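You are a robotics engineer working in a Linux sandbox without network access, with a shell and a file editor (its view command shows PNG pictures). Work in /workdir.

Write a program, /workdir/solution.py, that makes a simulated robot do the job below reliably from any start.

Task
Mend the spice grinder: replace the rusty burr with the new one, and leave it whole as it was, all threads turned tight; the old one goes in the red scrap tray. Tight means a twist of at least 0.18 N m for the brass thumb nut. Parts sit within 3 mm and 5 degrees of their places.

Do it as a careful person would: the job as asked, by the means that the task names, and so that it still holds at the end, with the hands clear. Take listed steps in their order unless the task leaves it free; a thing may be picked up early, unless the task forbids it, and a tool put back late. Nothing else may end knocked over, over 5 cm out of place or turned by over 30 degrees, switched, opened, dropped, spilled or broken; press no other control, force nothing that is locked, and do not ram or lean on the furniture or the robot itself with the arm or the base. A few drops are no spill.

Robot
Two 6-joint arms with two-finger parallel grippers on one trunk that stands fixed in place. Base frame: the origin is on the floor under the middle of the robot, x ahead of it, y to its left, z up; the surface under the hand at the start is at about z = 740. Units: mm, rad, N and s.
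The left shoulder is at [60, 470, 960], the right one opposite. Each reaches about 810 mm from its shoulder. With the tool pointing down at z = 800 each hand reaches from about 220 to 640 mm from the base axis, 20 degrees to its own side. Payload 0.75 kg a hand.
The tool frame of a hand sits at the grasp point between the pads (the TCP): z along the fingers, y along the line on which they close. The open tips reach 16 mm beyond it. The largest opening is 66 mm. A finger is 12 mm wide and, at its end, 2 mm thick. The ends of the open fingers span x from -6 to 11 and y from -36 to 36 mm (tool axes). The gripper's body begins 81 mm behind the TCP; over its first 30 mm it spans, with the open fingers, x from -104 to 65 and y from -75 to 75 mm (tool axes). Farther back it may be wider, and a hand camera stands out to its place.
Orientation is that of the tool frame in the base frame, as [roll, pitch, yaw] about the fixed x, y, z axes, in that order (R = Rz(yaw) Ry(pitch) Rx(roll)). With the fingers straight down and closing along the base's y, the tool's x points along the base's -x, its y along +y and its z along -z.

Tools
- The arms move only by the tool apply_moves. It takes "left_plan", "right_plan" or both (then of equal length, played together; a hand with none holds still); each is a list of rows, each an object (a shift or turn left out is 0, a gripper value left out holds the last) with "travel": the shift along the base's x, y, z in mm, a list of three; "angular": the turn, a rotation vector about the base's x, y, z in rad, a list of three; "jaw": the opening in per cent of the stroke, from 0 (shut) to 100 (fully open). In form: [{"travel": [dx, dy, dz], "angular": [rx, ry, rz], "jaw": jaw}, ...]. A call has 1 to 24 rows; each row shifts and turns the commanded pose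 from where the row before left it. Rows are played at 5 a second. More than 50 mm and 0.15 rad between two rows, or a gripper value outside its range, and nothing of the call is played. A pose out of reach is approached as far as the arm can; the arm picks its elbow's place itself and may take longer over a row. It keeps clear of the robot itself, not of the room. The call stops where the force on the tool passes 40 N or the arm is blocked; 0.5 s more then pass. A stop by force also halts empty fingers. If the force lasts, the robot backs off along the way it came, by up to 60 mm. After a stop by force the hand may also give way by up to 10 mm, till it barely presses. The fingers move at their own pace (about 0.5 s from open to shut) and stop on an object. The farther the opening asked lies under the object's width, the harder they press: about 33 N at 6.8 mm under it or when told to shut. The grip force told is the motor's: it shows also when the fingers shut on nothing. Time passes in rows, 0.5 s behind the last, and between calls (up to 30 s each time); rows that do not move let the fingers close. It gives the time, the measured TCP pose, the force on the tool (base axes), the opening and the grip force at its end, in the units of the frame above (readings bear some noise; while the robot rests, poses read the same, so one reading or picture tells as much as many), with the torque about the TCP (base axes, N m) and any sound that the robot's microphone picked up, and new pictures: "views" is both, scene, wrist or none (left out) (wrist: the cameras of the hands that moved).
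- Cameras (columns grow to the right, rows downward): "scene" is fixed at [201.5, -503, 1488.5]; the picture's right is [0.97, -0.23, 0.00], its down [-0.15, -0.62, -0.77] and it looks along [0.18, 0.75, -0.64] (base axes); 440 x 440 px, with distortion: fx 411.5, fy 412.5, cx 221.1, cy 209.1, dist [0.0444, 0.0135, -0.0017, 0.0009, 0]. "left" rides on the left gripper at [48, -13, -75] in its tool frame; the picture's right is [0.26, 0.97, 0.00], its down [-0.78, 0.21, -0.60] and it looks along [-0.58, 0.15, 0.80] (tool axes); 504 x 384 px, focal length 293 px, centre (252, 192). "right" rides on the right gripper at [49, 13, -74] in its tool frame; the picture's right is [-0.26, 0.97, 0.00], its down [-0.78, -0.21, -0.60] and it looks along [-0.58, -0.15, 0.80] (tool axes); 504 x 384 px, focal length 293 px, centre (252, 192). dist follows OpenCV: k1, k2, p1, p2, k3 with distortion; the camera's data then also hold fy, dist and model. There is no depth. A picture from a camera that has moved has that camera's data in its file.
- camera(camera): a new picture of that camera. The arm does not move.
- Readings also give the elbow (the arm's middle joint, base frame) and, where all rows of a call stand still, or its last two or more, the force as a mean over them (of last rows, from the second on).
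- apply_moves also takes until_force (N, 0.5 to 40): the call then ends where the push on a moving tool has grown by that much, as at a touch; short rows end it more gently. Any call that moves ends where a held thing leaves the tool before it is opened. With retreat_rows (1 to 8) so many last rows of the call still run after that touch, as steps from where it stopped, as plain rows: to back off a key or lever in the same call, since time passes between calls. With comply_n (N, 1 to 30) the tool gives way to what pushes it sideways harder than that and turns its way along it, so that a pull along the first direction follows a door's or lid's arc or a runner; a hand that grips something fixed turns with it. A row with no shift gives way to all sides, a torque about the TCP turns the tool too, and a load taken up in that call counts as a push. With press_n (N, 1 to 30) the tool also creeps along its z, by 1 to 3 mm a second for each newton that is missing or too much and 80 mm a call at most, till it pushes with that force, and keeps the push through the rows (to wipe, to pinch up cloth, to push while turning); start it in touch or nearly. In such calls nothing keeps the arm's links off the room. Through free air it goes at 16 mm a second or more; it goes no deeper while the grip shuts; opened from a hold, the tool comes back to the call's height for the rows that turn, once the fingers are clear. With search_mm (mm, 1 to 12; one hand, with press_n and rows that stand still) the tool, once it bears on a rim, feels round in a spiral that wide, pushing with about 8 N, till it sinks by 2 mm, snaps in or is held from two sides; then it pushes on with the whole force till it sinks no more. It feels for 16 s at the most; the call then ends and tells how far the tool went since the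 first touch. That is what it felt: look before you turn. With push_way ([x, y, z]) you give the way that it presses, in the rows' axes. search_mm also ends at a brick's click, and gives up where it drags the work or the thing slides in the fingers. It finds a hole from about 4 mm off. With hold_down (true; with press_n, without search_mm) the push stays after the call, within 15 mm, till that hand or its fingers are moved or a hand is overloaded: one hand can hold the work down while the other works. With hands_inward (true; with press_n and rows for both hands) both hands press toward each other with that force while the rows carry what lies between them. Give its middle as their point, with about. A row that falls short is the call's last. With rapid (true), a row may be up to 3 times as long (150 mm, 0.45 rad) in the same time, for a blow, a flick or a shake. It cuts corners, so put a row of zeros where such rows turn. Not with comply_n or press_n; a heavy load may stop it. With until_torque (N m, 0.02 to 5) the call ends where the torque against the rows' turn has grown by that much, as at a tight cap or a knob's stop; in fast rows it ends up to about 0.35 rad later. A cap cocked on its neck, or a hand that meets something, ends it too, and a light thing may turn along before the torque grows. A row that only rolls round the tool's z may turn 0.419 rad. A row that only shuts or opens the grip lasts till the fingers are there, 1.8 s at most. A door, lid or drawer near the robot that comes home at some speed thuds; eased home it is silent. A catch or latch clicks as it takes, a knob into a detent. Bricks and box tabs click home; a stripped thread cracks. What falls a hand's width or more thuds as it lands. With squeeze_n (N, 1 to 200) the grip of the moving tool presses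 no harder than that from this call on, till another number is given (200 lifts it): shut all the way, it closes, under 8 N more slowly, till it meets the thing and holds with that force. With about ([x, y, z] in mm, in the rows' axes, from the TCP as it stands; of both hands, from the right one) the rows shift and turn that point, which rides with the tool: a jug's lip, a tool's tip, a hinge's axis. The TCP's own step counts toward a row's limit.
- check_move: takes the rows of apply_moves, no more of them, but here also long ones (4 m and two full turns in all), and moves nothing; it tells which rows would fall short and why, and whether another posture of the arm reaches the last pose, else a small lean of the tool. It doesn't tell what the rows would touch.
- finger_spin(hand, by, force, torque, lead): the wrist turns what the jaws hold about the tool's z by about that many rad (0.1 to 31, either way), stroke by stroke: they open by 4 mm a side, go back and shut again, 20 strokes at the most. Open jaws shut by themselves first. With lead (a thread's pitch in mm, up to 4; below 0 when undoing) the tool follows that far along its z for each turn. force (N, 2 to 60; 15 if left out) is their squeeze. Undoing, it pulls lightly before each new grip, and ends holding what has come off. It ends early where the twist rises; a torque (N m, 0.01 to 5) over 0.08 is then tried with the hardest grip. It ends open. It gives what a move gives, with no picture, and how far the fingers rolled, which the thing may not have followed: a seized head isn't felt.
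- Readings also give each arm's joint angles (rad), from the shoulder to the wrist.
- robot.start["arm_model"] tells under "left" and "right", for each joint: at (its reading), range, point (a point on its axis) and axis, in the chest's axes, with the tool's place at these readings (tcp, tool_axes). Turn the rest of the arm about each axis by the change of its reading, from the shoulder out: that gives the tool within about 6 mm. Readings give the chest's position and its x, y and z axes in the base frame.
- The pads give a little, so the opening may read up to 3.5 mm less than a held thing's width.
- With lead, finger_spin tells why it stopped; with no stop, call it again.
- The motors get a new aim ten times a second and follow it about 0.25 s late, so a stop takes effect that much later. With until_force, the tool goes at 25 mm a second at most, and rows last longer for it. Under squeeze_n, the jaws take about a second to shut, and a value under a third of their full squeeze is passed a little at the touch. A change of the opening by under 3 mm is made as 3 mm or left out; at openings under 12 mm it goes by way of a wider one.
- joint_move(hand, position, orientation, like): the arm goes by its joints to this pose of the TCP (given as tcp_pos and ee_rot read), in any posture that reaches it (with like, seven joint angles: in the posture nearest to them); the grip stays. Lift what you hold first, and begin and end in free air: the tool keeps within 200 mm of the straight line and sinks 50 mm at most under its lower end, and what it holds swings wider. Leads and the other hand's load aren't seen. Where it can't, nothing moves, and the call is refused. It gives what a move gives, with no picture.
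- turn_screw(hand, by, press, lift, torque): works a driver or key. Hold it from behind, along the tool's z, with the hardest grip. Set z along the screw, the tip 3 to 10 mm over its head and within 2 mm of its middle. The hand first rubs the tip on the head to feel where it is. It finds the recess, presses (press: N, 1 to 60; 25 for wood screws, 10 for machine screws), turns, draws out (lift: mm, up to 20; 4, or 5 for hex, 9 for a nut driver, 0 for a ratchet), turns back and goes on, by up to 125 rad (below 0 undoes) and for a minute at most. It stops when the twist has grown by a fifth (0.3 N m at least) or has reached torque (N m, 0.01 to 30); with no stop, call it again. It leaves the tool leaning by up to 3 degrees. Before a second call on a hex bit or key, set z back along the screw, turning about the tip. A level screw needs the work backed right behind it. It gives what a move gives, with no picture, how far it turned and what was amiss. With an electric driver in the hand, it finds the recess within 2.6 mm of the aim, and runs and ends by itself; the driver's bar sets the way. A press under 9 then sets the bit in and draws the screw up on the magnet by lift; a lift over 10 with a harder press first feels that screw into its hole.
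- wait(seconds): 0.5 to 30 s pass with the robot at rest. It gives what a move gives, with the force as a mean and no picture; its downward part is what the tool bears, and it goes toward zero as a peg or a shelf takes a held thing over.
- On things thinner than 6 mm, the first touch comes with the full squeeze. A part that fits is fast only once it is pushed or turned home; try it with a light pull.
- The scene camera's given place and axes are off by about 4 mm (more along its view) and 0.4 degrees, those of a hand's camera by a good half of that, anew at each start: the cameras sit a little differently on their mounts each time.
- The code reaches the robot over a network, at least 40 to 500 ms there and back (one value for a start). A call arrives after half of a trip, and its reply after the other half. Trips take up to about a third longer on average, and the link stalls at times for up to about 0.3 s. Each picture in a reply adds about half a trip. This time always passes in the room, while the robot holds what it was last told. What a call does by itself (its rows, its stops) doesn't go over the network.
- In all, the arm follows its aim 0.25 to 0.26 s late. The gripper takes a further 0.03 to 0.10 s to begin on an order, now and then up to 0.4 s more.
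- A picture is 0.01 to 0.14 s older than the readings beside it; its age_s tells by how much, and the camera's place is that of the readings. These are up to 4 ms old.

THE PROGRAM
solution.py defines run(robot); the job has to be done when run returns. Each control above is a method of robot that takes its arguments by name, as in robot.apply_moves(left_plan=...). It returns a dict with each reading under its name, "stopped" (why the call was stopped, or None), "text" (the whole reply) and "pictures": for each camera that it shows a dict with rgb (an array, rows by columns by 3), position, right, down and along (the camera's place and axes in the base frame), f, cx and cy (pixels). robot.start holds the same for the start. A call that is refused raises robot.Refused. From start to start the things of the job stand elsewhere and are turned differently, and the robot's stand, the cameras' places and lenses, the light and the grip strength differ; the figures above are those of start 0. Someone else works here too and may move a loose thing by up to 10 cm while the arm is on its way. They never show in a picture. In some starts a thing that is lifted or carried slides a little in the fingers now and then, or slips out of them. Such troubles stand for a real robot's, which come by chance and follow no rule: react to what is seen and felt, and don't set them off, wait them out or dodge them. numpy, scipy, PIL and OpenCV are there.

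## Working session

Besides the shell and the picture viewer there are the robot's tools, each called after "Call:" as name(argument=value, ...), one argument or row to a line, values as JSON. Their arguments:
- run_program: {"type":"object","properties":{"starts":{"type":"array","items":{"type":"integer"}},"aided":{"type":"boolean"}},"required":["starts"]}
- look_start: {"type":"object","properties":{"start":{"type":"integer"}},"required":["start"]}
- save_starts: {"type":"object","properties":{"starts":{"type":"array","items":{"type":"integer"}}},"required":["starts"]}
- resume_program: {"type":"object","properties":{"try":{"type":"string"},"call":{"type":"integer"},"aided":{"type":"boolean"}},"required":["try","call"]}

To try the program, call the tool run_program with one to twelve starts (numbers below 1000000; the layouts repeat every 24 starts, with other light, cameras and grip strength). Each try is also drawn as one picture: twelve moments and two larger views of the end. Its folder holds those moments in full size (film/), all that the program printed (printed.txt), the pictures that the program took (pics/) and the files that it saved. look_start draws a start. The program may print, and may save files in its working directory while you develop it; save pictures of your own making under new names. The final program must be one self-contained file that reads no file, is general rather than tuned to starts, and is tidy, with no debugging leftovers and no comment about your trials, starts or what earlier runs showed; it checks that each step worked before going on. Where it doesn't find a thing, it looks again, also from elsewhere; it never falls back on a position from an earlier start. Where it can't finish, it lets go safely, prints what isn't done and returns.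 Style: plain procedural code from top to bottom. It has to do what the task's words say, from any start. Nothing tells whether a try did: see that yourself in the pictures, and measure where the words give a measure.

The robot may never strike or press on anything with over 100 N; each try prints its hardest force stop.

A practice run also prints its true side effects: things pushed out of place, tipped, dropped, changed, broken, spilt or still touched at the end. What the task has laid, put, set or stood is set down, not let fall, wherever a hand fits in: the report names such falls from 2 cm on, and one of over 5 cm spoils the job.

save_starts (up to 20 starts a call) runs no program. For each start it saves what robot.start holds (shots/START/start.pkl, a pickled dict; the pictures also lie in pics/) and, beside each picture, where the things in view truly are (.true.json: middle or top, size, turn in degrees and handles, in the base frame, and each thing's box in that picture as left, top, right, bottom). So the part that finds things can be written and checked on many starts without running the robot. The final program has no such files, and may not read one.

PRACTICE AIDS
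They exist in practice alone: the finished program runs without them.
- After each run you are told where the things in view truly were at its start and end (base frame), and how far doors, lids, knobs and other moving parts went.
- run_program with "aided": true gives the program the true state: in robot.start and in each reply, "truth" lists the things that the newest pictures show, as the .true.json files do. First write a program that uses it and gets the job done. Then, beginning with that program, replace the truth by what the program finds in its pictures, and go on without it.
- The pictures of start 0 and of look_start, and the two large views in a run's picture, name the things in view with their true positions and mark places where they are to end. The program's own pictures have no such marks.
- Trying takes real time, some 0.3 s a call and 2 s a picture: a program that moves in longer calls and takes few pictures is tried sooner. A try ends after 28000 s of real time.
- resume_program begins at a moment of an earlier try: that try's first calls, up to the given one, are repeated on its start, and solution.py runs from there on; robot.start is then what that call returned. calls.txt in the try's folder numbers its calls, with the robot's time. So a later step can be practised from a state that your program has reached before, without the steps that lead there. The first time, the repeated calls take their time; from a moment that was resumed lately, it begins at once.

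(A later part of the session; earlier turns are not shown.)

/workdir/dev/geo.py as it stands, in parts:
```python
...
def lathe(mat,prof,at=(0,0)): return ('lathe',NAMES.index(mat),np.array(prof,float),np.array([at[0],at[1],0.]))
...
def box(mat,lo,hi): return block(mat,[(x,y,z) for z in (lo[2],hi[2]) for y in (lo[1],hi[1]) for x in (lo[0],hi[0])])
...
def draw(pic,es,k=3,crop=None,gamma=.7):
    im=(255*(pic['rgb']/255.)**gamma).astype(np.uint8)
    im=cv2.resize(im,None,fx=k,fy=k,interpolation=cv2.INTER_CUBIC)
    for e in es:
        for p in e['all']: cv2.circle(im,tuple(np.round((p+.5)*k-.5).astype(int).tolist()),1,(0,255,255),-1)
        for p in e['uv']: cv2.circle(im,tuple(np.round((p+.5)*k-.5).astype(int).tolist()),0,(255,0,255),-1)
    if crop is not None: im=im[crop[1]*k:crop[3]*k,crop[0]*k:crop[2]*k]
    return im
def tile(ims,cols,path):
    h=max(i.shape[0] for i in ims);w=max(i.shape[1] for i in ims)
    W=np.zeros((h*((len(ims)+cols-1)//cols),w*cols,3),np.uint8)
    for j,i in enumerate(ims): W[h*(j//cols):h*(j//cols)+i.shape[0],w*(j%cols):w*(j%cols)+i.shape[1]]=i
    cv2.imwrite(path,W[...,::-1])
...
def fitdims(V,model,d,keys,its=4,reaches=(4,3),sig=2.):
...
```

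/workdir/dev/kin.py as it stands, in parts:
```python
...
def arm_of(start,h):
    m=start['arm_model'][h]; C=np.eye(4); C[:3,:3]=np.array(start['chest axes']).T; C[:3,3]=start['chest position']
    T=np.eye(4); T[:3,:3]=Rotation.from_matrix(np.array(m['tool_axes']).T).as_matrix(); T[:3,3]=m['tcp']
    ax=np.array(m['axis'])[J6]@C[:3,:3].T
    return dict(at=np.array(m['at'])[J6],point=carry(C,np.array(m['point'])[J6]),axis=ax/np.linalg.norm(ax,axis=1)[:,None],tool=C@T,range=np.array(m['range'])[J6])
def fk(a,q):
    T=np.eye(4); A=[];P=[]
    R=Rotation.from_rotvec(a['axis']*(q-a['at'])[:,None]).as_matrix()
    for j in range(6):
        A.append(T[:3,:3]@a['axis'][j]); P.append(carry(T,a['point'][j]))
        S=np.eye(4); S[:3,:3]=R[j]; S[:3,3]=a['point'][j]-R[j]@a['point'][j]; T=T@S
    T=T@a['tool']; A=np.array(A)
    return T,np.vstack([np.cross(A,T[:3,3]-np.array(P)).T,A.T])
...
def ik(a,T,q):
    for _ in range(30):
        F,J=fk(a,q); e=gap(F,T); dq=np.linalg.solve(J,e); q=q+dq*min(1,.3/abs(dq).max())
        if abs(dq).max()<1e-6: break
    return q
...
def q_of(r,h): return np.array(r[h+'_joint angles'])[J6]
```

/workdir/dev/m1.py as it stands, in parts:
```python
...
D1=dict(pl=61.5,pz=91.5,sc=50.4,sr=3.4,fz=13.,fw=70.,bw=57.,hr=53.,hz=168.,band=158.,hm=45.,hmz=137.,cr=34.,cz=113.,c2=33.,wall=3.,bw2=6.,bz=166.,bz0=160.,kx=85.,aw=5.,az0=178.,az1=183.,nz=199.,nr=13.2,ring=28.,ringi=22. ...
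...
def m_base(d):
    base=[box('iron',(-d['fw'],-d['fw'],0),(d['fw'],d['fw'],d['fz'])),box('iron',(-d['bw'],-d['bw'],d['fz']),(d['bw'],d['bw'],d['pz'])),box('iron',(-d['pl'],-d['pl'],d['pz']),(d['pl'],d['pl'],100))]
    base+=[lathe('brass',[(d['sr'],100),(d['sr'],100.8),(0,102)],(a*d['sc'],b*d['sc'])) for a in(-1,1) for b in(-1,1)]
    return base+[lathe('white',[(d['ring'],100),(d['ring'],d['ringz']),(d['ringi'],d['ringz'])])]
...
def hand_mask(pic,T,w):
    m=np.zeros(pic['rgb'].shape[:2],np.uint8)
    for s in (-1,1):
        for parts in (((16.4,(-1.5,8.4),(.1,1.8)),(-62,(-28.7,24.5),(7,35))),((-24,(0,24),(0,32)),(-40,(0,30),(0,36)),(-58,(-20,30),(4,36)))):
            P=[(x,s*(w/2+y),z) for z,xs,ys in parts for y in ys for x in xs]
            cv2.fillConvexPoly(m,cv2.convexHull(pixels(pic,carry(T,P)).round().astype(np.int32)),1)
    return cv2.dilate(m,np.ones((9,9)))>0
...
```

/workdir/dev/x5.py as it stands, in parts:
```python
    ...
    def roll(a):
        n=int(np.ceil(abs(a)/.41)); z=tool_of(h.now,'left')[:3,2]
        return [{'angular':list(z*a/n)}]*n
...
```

View /workdir/pics/m.png

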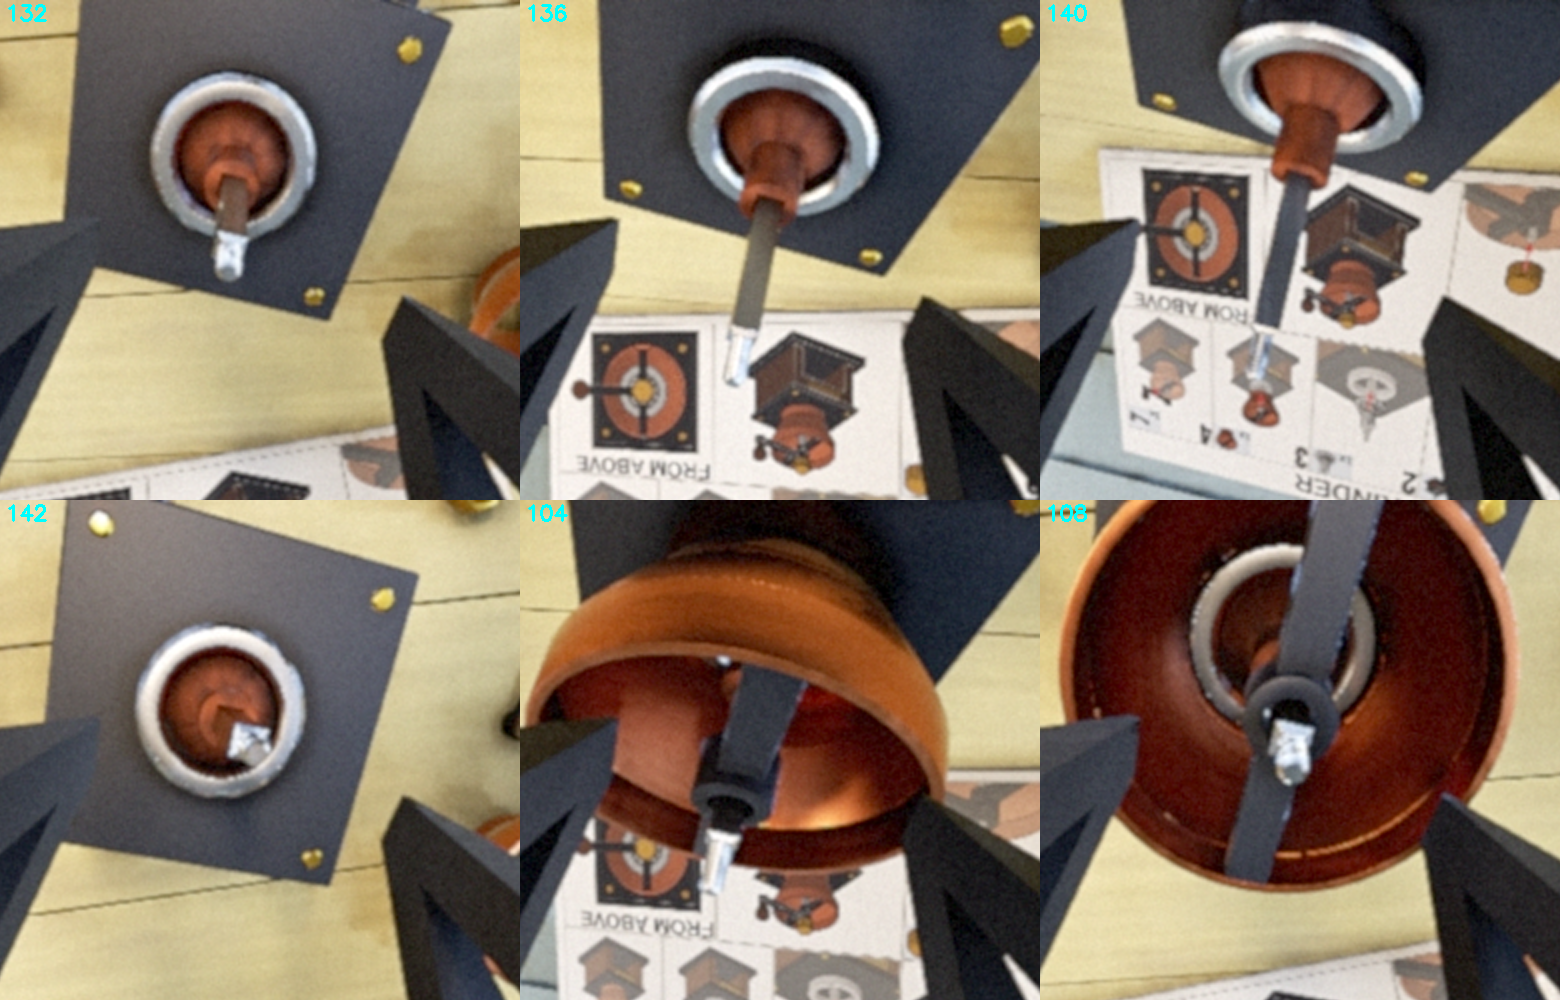

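View /workdir/pics/m1.png

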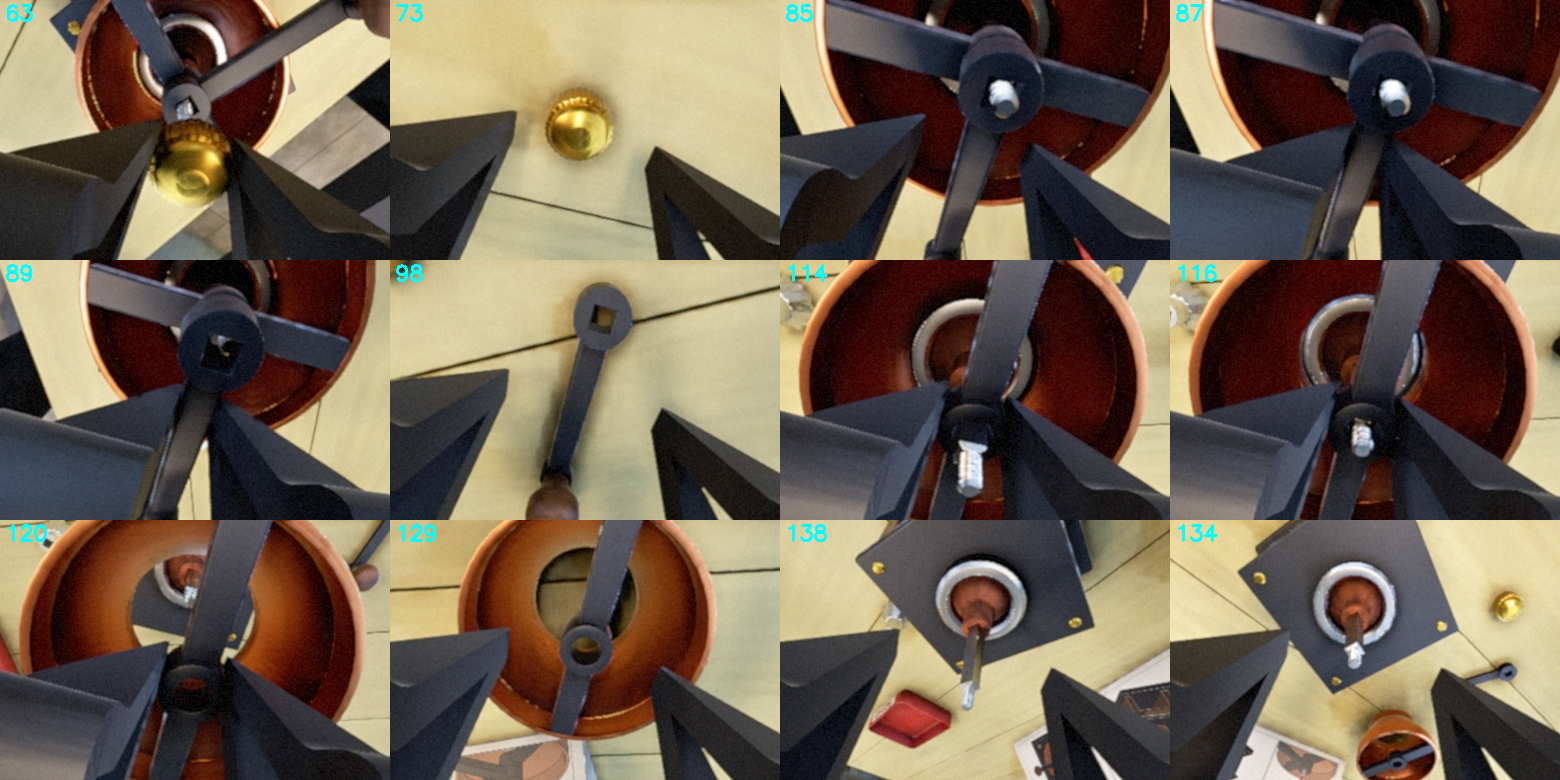

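```bash
cd /workdir
cd dev; cat > t7.py <<'E'
from ctl import *
np.set_printoptions(precision=2)
L=pickle.load(open('../runs/005_start10/log.pkl','rb')); a=arm_of(L[0],'left'); A=[];B=[]
for r in L[2:47]:
    q=q_of(r,'left'); T=np.eye(4); T[:3,3],T[:3,:3]=r['cmd']; qc=ik(a,T,q); J=fk(a,q)[1]
    A.append(qc-q); B.append(J.T@np.r_[r['left_wrist_force'],1000*np.array(r['left_moment'])]/1000)
A=np.array(A);B=np.array(B)
for j in range(6):
    k=np.polyfit(A[:,j],B[:,j],1); print(j,k,np.std(B[:,j]-np.polyval(k,A[:,j])),A[:,j].std()*1000)
E
python3 t7.py
cat > t8.py <<'E'
from ctl import *
from m1 import *
L=pickle.load(open('../runs/012_start10/log.pkl','rb'))
d=dict(D1,sh=4.,shz=183.,st=3.,neck=9.,nkz=118.,bur=18.,burz=104.,ring=28.5,ringi=21.5,ringz=111.,ringt=27.,ringb=110.)
def m_b(d):
    return m_base(d)[:-1]+[lathe('iron',[(d['ring'],100),(d['ring'],d['ringb']-2)]),lathe('white',[(d['ring'],d['ringb']-2),(d['ring'],d['ringb']),(d['ringt'],d['ringz']),(d['ringi'],d['ringz']),(d['ringi'],100)]),box('iron',(-d['sh'],-d['sh'],100),(d['sh'],d['sh'],d['shz'])),lathe('white',[(d['st'],d['shz']),(d['st'],196),(0,196)]),
      lathe('rust',[(21,100.1),(d['bur'],100.2),(d['bur'],d['burz']),(d['neck'],d['nkz']),(d['neck'],136),(0,136)])]
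V=[dict(pic=L[i]['pictures']['left'],T=L[i]['T'],mask=hand_mask(L[i]['pictures']['left'],L[i]['Tc'],53)) for i in (132,134,136,138,140,142)]
for k in range(2): d=fitdims(V,m_b,d,['sh','shz','st','neck','ring','ringi','ringz','ringb','sr','sc','pl'],its=3,reaches=(4,3))
tile([draw(v['pic'],[v['e']],3,(150,0,330,210)) for v in V],3,'../pics/m.png')
E
python3 t8.py
```

```text
0 [-9.88  0.05] 0.1787212340460819 3.619092990034479
1 [ 1.35 -0.01] 0.28974240996295975 8.071955052952402
2 [-68.19  -0.78] 0.3254694976037163 8.746568698056793
3 [-1195.72   -14.23] 0.09063195146854934 0.0067612808071673336
4 [67.15 -0.07] 0.37114150172733085 2.287861548777016
5 [-3.47  0.03] 0.018969199197813393 3.921067994459286
{'pl': 62.0, 'pz': 91.0, 'sc': 50.8, 'sr': 3.5, 'fz': 14.0, 'fw': 70.0, 'bw': 57.4, 'hr': 53.0, 'hz': 168.0, 'band': 151.0, 'hm': 44.0, 'hmz': 132.0, 'cr': 34.0, 'cz': 112.0, 'c2': 30.0, 'wall': 3.0, 'bw2': 6.0, 'bz': 168.0, 'bz0': 167.0, 'kx': 85.0, 'aw': 5.8, 'az0': 179.0, 'az1': 182.0, 'nz': 199.5, 'nr': 13.4, 'ring': 29.9, 'ringi': 22.5, 'ringz': 111.6, 'boss': 11.5, 'bossz': 157.0, 'hub': 11.2, 'end': 9.0, 'sh': 4.0, 'shz': 181.9, 'st': 3.0, 'neck': 9.1, 'nkz': 118.0, 'bur': 18.0, 'burz': 104.0, 'ringt': 27.0, 'ringb': 111.2} bias -0.16572575026764208 0.27763475086983164
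{'pl': 62.1, 'pz': 91.0, 'sc': 51.1, 'sr': 3.7, 'fz': 14.0, 'fw': 70.0, 'bw': 57.4, 'hr': 53.0, 'hz': 168.0, 'band': 151.0, 'hm': 44.0, 'hmz': 132.0, 'cr': 34.0, 'cz': 112.0, 'c2': 30.0, 'wall': 3.0, 'bw2': 6.0, 'bz': 168.0, 'bz0': 167.0, 'kx': 85.0, 'aw': 5.8, 'az0': 179.0, 'az1': 182.0, 'nz': 199.5, 'nr': 13.4, 'ring': 30.3, 'ringi': 22.7, 'ringz': 111.8, 'boss': 11.5, 'bossz': 157.0, 'hub': 11.2, 'end': 9.0, 'sh': 3.8, 'shz': 182.0, 'st': 3.3, 'neck': 9.1, 'nkz': 118.0, 'bur': 18.0, 'burz': 104.0, 'ringt': 27.0, 'ringb': 111.3} bias -0.018219478407136006 0.22773843285154108
```

View /workdir/pics/m.png

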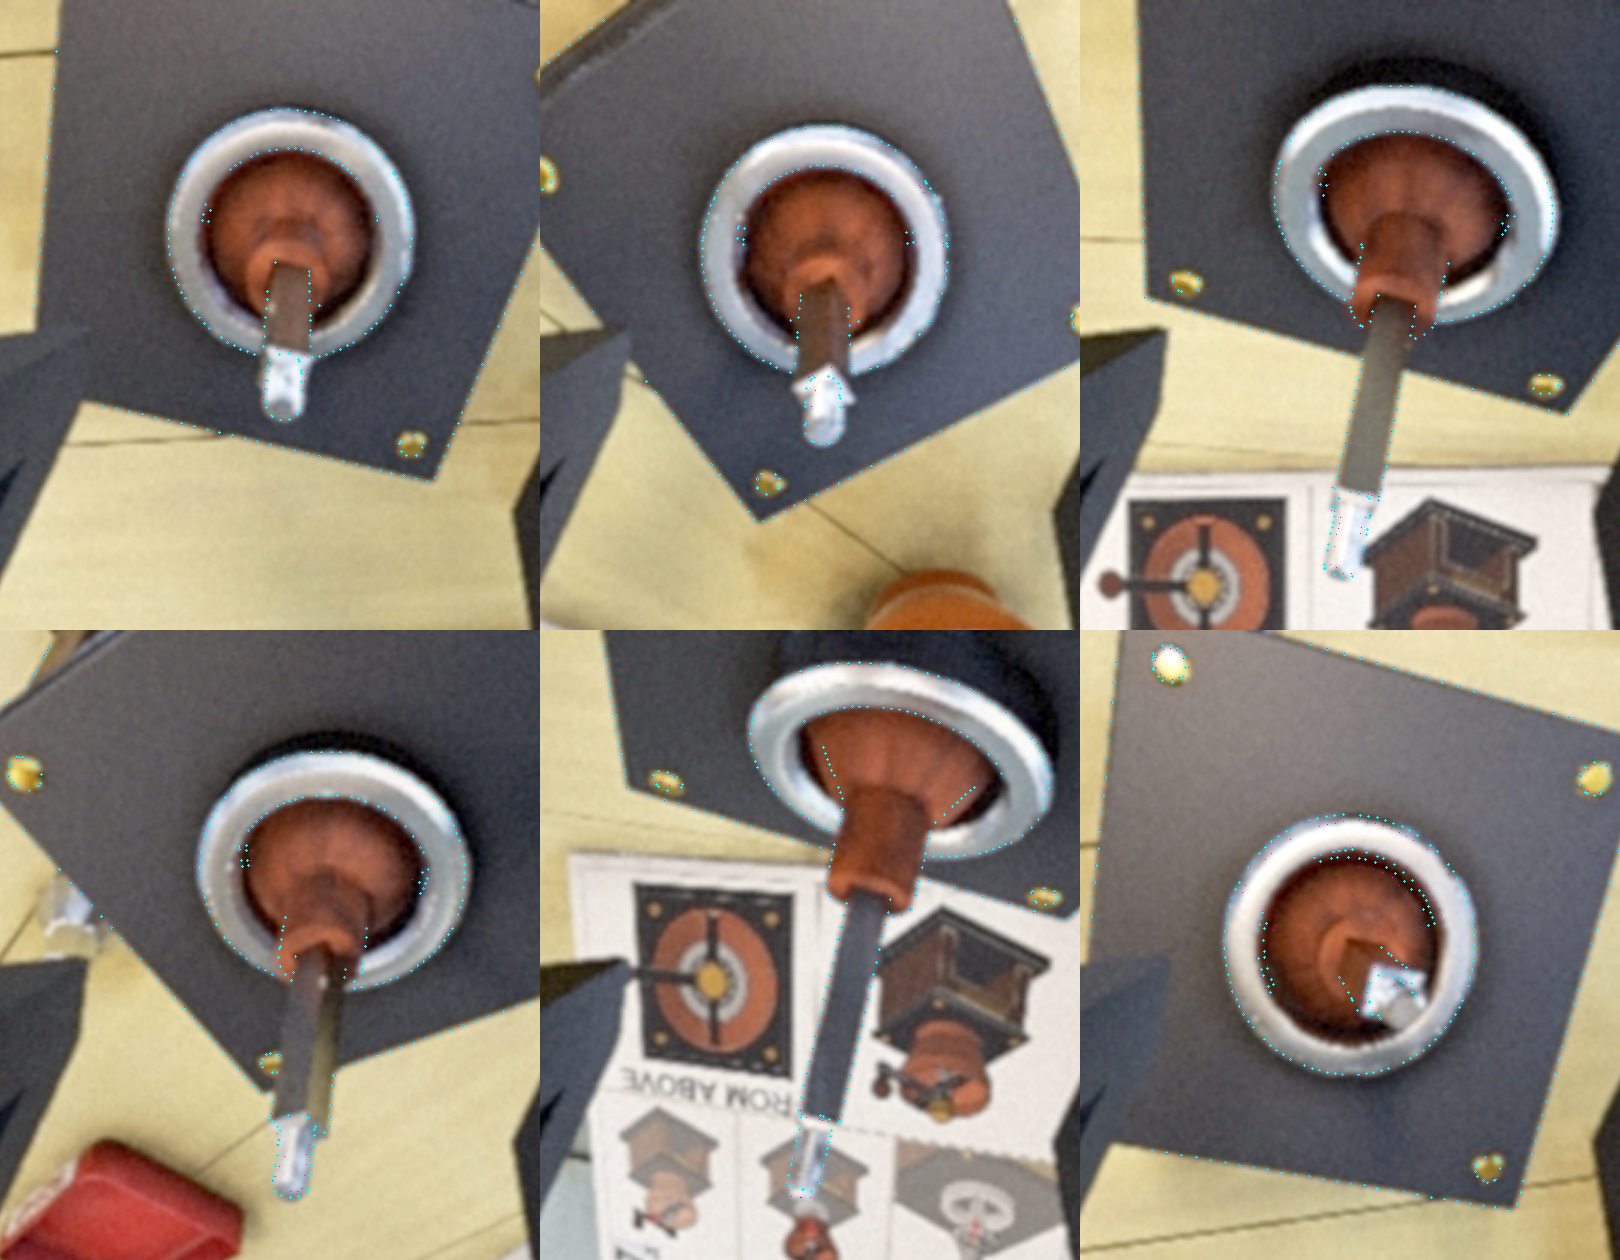

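```bash
cd /workdir; ls dev runs; cat dev/geo.py
```

```text
dev:
V.pkl
V2.pkl
V3.pkl
build.sh
ctl.py
geo.py
kin.py
m0.py
m1.py
state.pkl
t1.py
t2.py
t3.py
t4.py
t5.py
t6.py
t7.py
t8.py
x1.py
x2.py
x3.py
x4.py
x5.py

runs:
002_start1
004_start0
005_start10
006_start10
007_start10
008_start10
008_start3
009_start10
010_start10
011_start10
012_start10
import numpy as np, cv2
from scipy.spatial.transform import Rotation
from scipy.optimize import least_squares
from scipy.ndimage import map_coordinates, gaussian_filter1d

def frame(p=(0,0,0), rotvec=(0,0,0)):
    T=np.eye(4); T[:3,:3]=Rotation.from_rotvec(rotvec).as_matrix(); T[:3,3]=p; return T
def inv(T): return np.linalg.inv(T)
def carry(T,P): return np.asarray(P,float)@T[:3,:3].T+T[:3,3]
def rotvec(T): return Rotation.from_matrix(T[:3,:3]).as_rotvec()
def cam_pose(pic):
    T=np.eye(4); T[:3,:3]=Rotation.from_matrix(np.column_stack([pic['right'],pic['down'],pic['along']])).as_matrix(); T[:3,3]=pic['position']; return T
def pixels(pic,C):
    xy=C[...,:2]/np.maximum(C[...,2:],1e-3)
    if 'dist' in pic:
        k1,k2,p1,p2,k3=pic['dist']; x,y=xy[...,0],xy[...,1]; r=x*x+y*y; g=1+r*(k1+r*(k2+r*k3))
        xy=np.stack([x*g+2*p1*x*y+p2*(r+2*x*x), y*g+p1*(r+2*y*y)+2*p2*x*y],-1)
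    return xy*[pic['f'],pic.get('fy',pic['f'])]+[pic['cx']-.5,pic['cy']-.5]
def rays(pic,uv):
    uv=np.asarray(uv,float); s=np.array([pic['f'],pic.get('fy',pic['f'])])
    d=np.ones(uv.shape[:-1]+(3,)); d[...,:2]=(uv-[pic['cx']-.5,pic['cy']-.5])/s
    if 'dist' in pic:
        for _ in range(3): d[...,:2]+=(uv-pixels(pic,d))/s
    return d
MAT=dict(table=(185,165,90),iron=(35,35,40),wood=(60,32,15),brass=(170,130,30),copper=(120,45,15),inside=(50,10,5),knob=(100,55,35),steel=(150,150,150),white=(180,175,165),rust=(80,35,15),red=(140,20,20),finger=(10,10,12),hole=(10,10,10))
NAMES=list(MAT); COL=np.array([MAT[n] for n in NAMES],float)
def lathe(mat,prof,at=(0,0)): return ('lathe',NAMES.index(mat),np.array(prof,float),np.array([at[0],at[1],0.]))
from scipy.spatial import ConvexHull
def block(mat,corners):
    c=np.array(corners,float); return ('box',NAMES.index(mat),c,np.unique(ConvexHull(c).equations.round(7),axis=0))
def box(mat,lo,hi): return block(mat,[(x,y,z) for z in (lo[2],hi[2]) for y in (lo[1],hi[1]) for x in (lo[0],hi[0])])
def hit(s,o,d):
    with np.errstate(all='ignore'):
        if s[0]=='box':
            k=d@s[3][:,:3].T; t=-(s[3][:,:3]@o+s[3][:,3])/k
            t0=np.where(k<0,t,-np.inf).max(1); t1=np.where(k>=0,t,np.inf).min(1)
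            return np.where((t0<t1)&(t0>0),t0,np.inf)
        o=o-s[3]; best=np.full(len(d),np.inf)
        for (r0,z0),(r1,z1) in zip(s[2][:-1],s[2][1:]):
            if abs(z1-z0)<1e-6:
                t=(z0-o[2])/d[:,2]; r=np.hypot(o[0]+t*d[:,0],o[1]+t*d[:,1])
                best=np.where((r>=min(r0,r1))&(r<=max(r0,r1))&(t>0)&(t<best),t,best); continue
            k=(r1-r0)/(z1-z0); e=r0+k*(o[2]-z0); g=k*d[:,2]
            A=d[:,0]**2+d[:,1]**2-g*g; B=o[0]*d[:,0]+o[1]*d[:,1]-e*g; C=o[0]**2+o[1]**2-e*e
            w=np.sqrt(B*B-A*C)
            for t in ((-B-w)/A,(-B+w)/A):
                z=o[2]+t*d[:,2]
                best=np.where((z>=min(z0,z1))&(z<=max(z0,z1))&(t>0)&(t<best),t,best)
        return best
def cast(scene,d):
    """scene: list of (solids, pose in camera)"""
    depth=np.full(len(d),np.inf); mat=np.zeros(len(d),int)
    for solids,T in scene:
        Ti=inv(T); o=Ti[:3,3]; dd=d@Ti[:3,:3].T
        for s in solids:
            t=hit(s,o,dd); near=t<depth; depth[near]=t[near]; mat[near]=s[1]
    return depth,mat
def outline(solids,eye):
    P=[];D=[];F=[]
    for i,s in enumerate(solids):
        k=0
        def add(p,d):
            nonlocal k
            P.append(p);D.append(np.broadcast_to(d,p.shape));F.append(np.full(len(p),i*100+k));k+=1
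        if s[0]=='box':
            u=(np.arange(32)+.5)/32
            for a in range(8):
                for b in (1,2,4):
                    if not a&b: d=s[2][a+b]-s[2][a]; add(s[2][a]+u[:,None]*d,d/np.linalg.norm(d))
        else:
            a=np.arange(96)*np.pi/48; e=eye-s[3]
            for r,z in s[2]:
                if r>0: add(np.column_stack([r*np.cos(a),r*np.sin(a),0*a+z])+s[3],np.column_stack([-np.sin(a),np.cos(a),0*a]))
            u=(np.arange(12)+.5)/12
            for (r0,z0),(r1,z1) in zip(s[2][:-1],s[2][1:]):
                if abs(z1-z0)<1e-6: continue
                c=(r0+(r1-r0)/(z1-z0)*(e[2]-z0))/max(np.hypot(e[0],e[1]),1e-6)
                for sg in (-1,1):
                    b=np.arctan2(e[1],e[0])+sg*np.arccos(np.clip(c,-1,1))
                    p0=np.array([r0*np.cos(b),r0*np.sin(b),z0]); p1=np.array([r1*np.cos(b),r1*np.sin(b),z1])
                    add(p0+u[:,None]*(p1-p0)+s[3],(p1-p0)/np.linalg.norm(p1-p0))
    return np.concatenate(P),np.concatenate(D),np.concatenate(F)
def edges(pic,solids,T,others=(),mask=None,reach=6):
    P,D,F=outline(solids,inv(T)[:3,3])
    C=carry(T,P); uv=pixels(pic,C); t=pixels(pic,carry(T,P+.1*D))-uv
    n=np.column_stack([-t[:,1],t[:,0]]); n/=np.linalg.norm(n,axis=1)[:,None]+1e-12
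    H,W=pic['rgb'].shape[:2]
    ok=(C[:,2]>20)&(uv[:,0]>4)&(uv[:,0]<W-5)&(uv[:,1]>4)&(uv[:,1]<H-5)
    idx=np.flatnonzero(ok)
    if mask is not None: idx=idx[~mask[uv[idx,1].round().astype(int),uv[idx,0].round().astype(int)]]
    scene=[(solids,T)]+list(others)
    z0,m0=cast(scene,rays(pic,uv[idx]-.25*n[idx])); z1,m1=cast(scene,rays(pic,uv[idx]+.25*n[idx]))
    k=(m0!=m1)&(np.minimum(z0,z1)>C[idx,2]-7)&(np.minimum(z0,z1)<C[idx,2]+6)
    idx,m0,m1=idx[k],m0[k],m1[k]
    k=(cast(scene,rays(pic,uv[idx]-2*n[idx]))[1]==m0)&(cast(scene,rays(pic,uv[idx]+2*n[idx]))[1]==m1)
    idx,m0,m1=idx[k],m0[k],m1[k]
    cell=(uv[idx]//3).astype(int); _,k=np.unique(cell[:,0]*1000+cell[:,1],return_index=True)
    idx,m0,m1=idx[k],m0[k],m1[k]
    want=COL[m1]-COL[m0]; size=np.linalg.norm(want,axis=1); want=want/size[:,None]
    s=np.arange(-reach-2,reach+2.01,.5); tt=np.column_stack([n[idx,1],-n[idx,0]])
    img=pic['rgb'].astype(np.float32); prof=0
    for w in (-1,0,1):
        g=(uv[idx,None]+w*tt[:,None]+s[None,:,None]*n[idx,None]).astype(np.float32)
        prof=prof+(cv2.remap(img,g[...,0],g[...,1],cv2.INTER_LINEAR,borderMode=cv2.BORDER_REPLICATE)*want[:,None]).sum(2)/3
    grad=gaussian_filter1d(prof,1.4,axis=1,order=1,mode='nearest')*2
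    peak=(grad[:,1:-1]>=grad[:,:-2])&(grad[:,1:-1]>grad[:,2:])
    sc=np.where(peak&(np.abs(s[1:-1])<=reach),grad[:,1:-1]*np.exp(-.5*(s[1:-1]/reach)**2),0)
    j=sc.argmax(1)+1; r=np.arange(len(j)); a,b,c=grad[r,j-1],grad[r,j],grad[r,j+1]
    off=s[j]+.25*(a-c)/np.minimum(a-2*b+c,-1e-6)
    good=(sc.max(1)>0)&(b>np.maximum(3,.06*size))
    return dict(idx=idx[good],P=P[idx][good],F=F[idx][good],uv=(uv[idx]+off[:,None]*n[idx])[good],n=n[idx][good],sign=np.sign(want.sum(1))[good],str=b[good],tried=len(idx),m=np.stack([m0,m1],1)[good],all=uv[idx])
def resid(pic,e,T,P=None):
    return ((pixels(pic,carry(T,e['P'] if P is None else P))-e['uv'])*e['n']).sum(1)
def draw(pic,es,k=3,crop=None,gamma=.7):
    im=(255*(pic['rgb']/255.)**gamma).astype(np.uint8)
    im=cv2.resize(im,None,fx=k,fy=k,interpolation=cv2.INTER_CUBIC)
    for e in es:
        for p in e['all']: cv2.circle(im,tuple(np.round((p+.5)*k-.5).astype(int).tolist()),1,(0,255,255),-1)
        for p in e['uv']: cv2.circle(im,tuple(np.round((p+.5)*k-.5).astype(int).tolist()),0,(255,0,255),-1)
    if crop is not None: im=im[crop[1]*k:crop[3]*k,crop[0]*k:crop[2]*k]
    return im
def tile(ims,cols,path):
    h=max(i.shape[0] for i in ims);w=max(i.shape[1] for i in ims)
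    W=np.zeros((h*((len(ims)+cols-1)//cols),w*cols,3),np.uint8)
    for j,i in enumerate(ims): W[h*(j//cols):h*(j//cols)+i.shape[0],w*(j%cols):w*(j%cols)+i.shape[1]]=i
    cv2.imwrite(path,W[...,::-1])
def coarse(pic,solids,T,mask=None,span=50,others=()):
    P=outline(solids,inv(T)[:3,3])[0]; uv=pixels(pic,carry(T,P)); H,W=pic['rgb'].shape[:2]
    lo=np.maximum(uv.min(0)-12,-span); hi=np.minimum(uv.max(0)+12,[W+span,H+span])
    lo=(lo//2).astype(int); hi=(hi//2).astype(int)
    g=np.stack(np.meshgrid(np.arange(lo[0],hi[0]),np.arange(lo[1],hi[1])),-1)
    z,m=cast([(solids,T)],rays(pic,g.reshape(-1,2)*2+.5))
    tpl=COL[m].reshape(g.shape[:2]+(3,)).astype(np.float32); w=cv2.dilate((m>0).reshape(g.shape[:2]).astype(np.uint8),np.ones((7,7))).astype(np.float32)
    img=cv2.resize(pic['rgb'],(W//2,H//2),interpolation=cv2.INTER_AREA).astype(np.float32)
    ok=np.ones(img.shape[:2],np.float32) if mask is None else (~mask[::2,::2]).astype(np.float32)
    pad=span+2; img=np.pad(img,((pad,pad),(pad,pad),(0,0))); ok=np.pad(ok,pad); s=span//2
    sl=(slice(lo[1]+pad-s,hi[1]+pad+s),slice(lo[0]+pad-s,hi[0]+pad+s)); img=img[sl]; ok=ok[sl]
    cc=lambda a,b: cv2.matchTemplate(np.ascontiguousarray(a),np.ascontiguousarray(b),cv2.TM_CCORR)
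    n=3*cc(ok,w)+1e-3; sa=cc(img.sum(2)*ok,w); sb=cc(ok,tpl.sum(2)*w)
    sab=cc(img*ok[...,None],tpl*w[...,None])-sa*sb/n; saa=cc((img**2).sum(2)*ok,w)-sa*sa/n; sbb=cc(ok,(tpl**2).sum(2)*w)-sb*sb/n
    sc=sab/np.sqrt(np.maximum(saa*sbb,1))*(n/n.max())**.2
    y,x=np.unravel_index(sc.argmax(),sc.shape); sh=2*np.array([x-s,y-s])
    c=np.clip((uv.min(0)+uv.max(0))/2,0,[W,H]); a=rays(pic,c); b=rays(pic,c+sh); a/=np.linalg.norm(a); b/=np.linalg.norm(b)
    return frame(rotvec=np.cross(a,b))@T, sc.max()
def fmask():
    m=np.zeros((384,504),np.uint8)
    cv2.fillPoly(m,[np.array([(0,88),(168,82),(168,135),(35,384),(0,384)]),np.array([(345,135),(365,135),(504,205),(504,384),(385,384),(330,180)])],1)
    return m>0
def fit1(pic,M,T,mask=None,reaches=(10,6,4,3,2),others=()):
    for reach in reaches:
        e=edges(pic,M,T,others,reach=reach,mask=mask)
        x=least_squares(lambda x:np.r_[resid(pic,e,T@frame(x[:3],x[3:])),x[:3]/30,x[3:]/.1],np.zeros(6),loss='cauchy',f_scale=reach/5).x
        T=T@frame(x[:3],x[3:])
    return T,e
def fitdims(V,model,d,keys,its=4,reaches=(4,3),sig=2.):
    d=dict(d); D0=dict(d)
    for it in range(its):
        H=np.eye(len(keys)+1)/sig**2; g=np.r_[[(d[k]-D0[k])/sig**2 for k in keys],0]; tot=[]
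        for v in V:
            mod=v.get('model',model); M=mod(d)
            v['T'],e=fit1(v['pic'],M,v['T'],v['mask'],reaches); v['e']=e; T=v['T']; eye=inv(T)[:3,3]
            r0=resid(v['pic'],e,T,outline(M,eye)[0][e['idx']]); tot+=list(r0)
            Jp=np.array([(resid(v['pic'],e,T@frame(x[:3],x[3:]))-resid(v['pic'],e,T))/1e-4 for x in np.eye(6)*1e-4]).T
            Jd=np.array([(resid(v['pic'],e,T,outline(mod({**d,k:d[k]+.01}),eye)[0][e['idx']])-r0)/.01 for k in keys]+[e['sign']]).T
            w=1/np.sqrt(1+(r0/.7)**2); Jp*=w[:,None]; Jd*=w[:,None]; r0=r0*w
            Jd-=Jp@np.linalg.lstsq(Jp,Jd,rcond=None)[0]
            H+=Jd.T@Jd; g+=Jd.T@r0
        dx=-np.linalg.solve(H,g)
        for k,x in zip(keys,dx): d[k]+=1.5*x
    print({k:round(float(x),1) for k,x in d.items()},'bias',dx[-1],np.median(np.abs(tot)))
    return d
```

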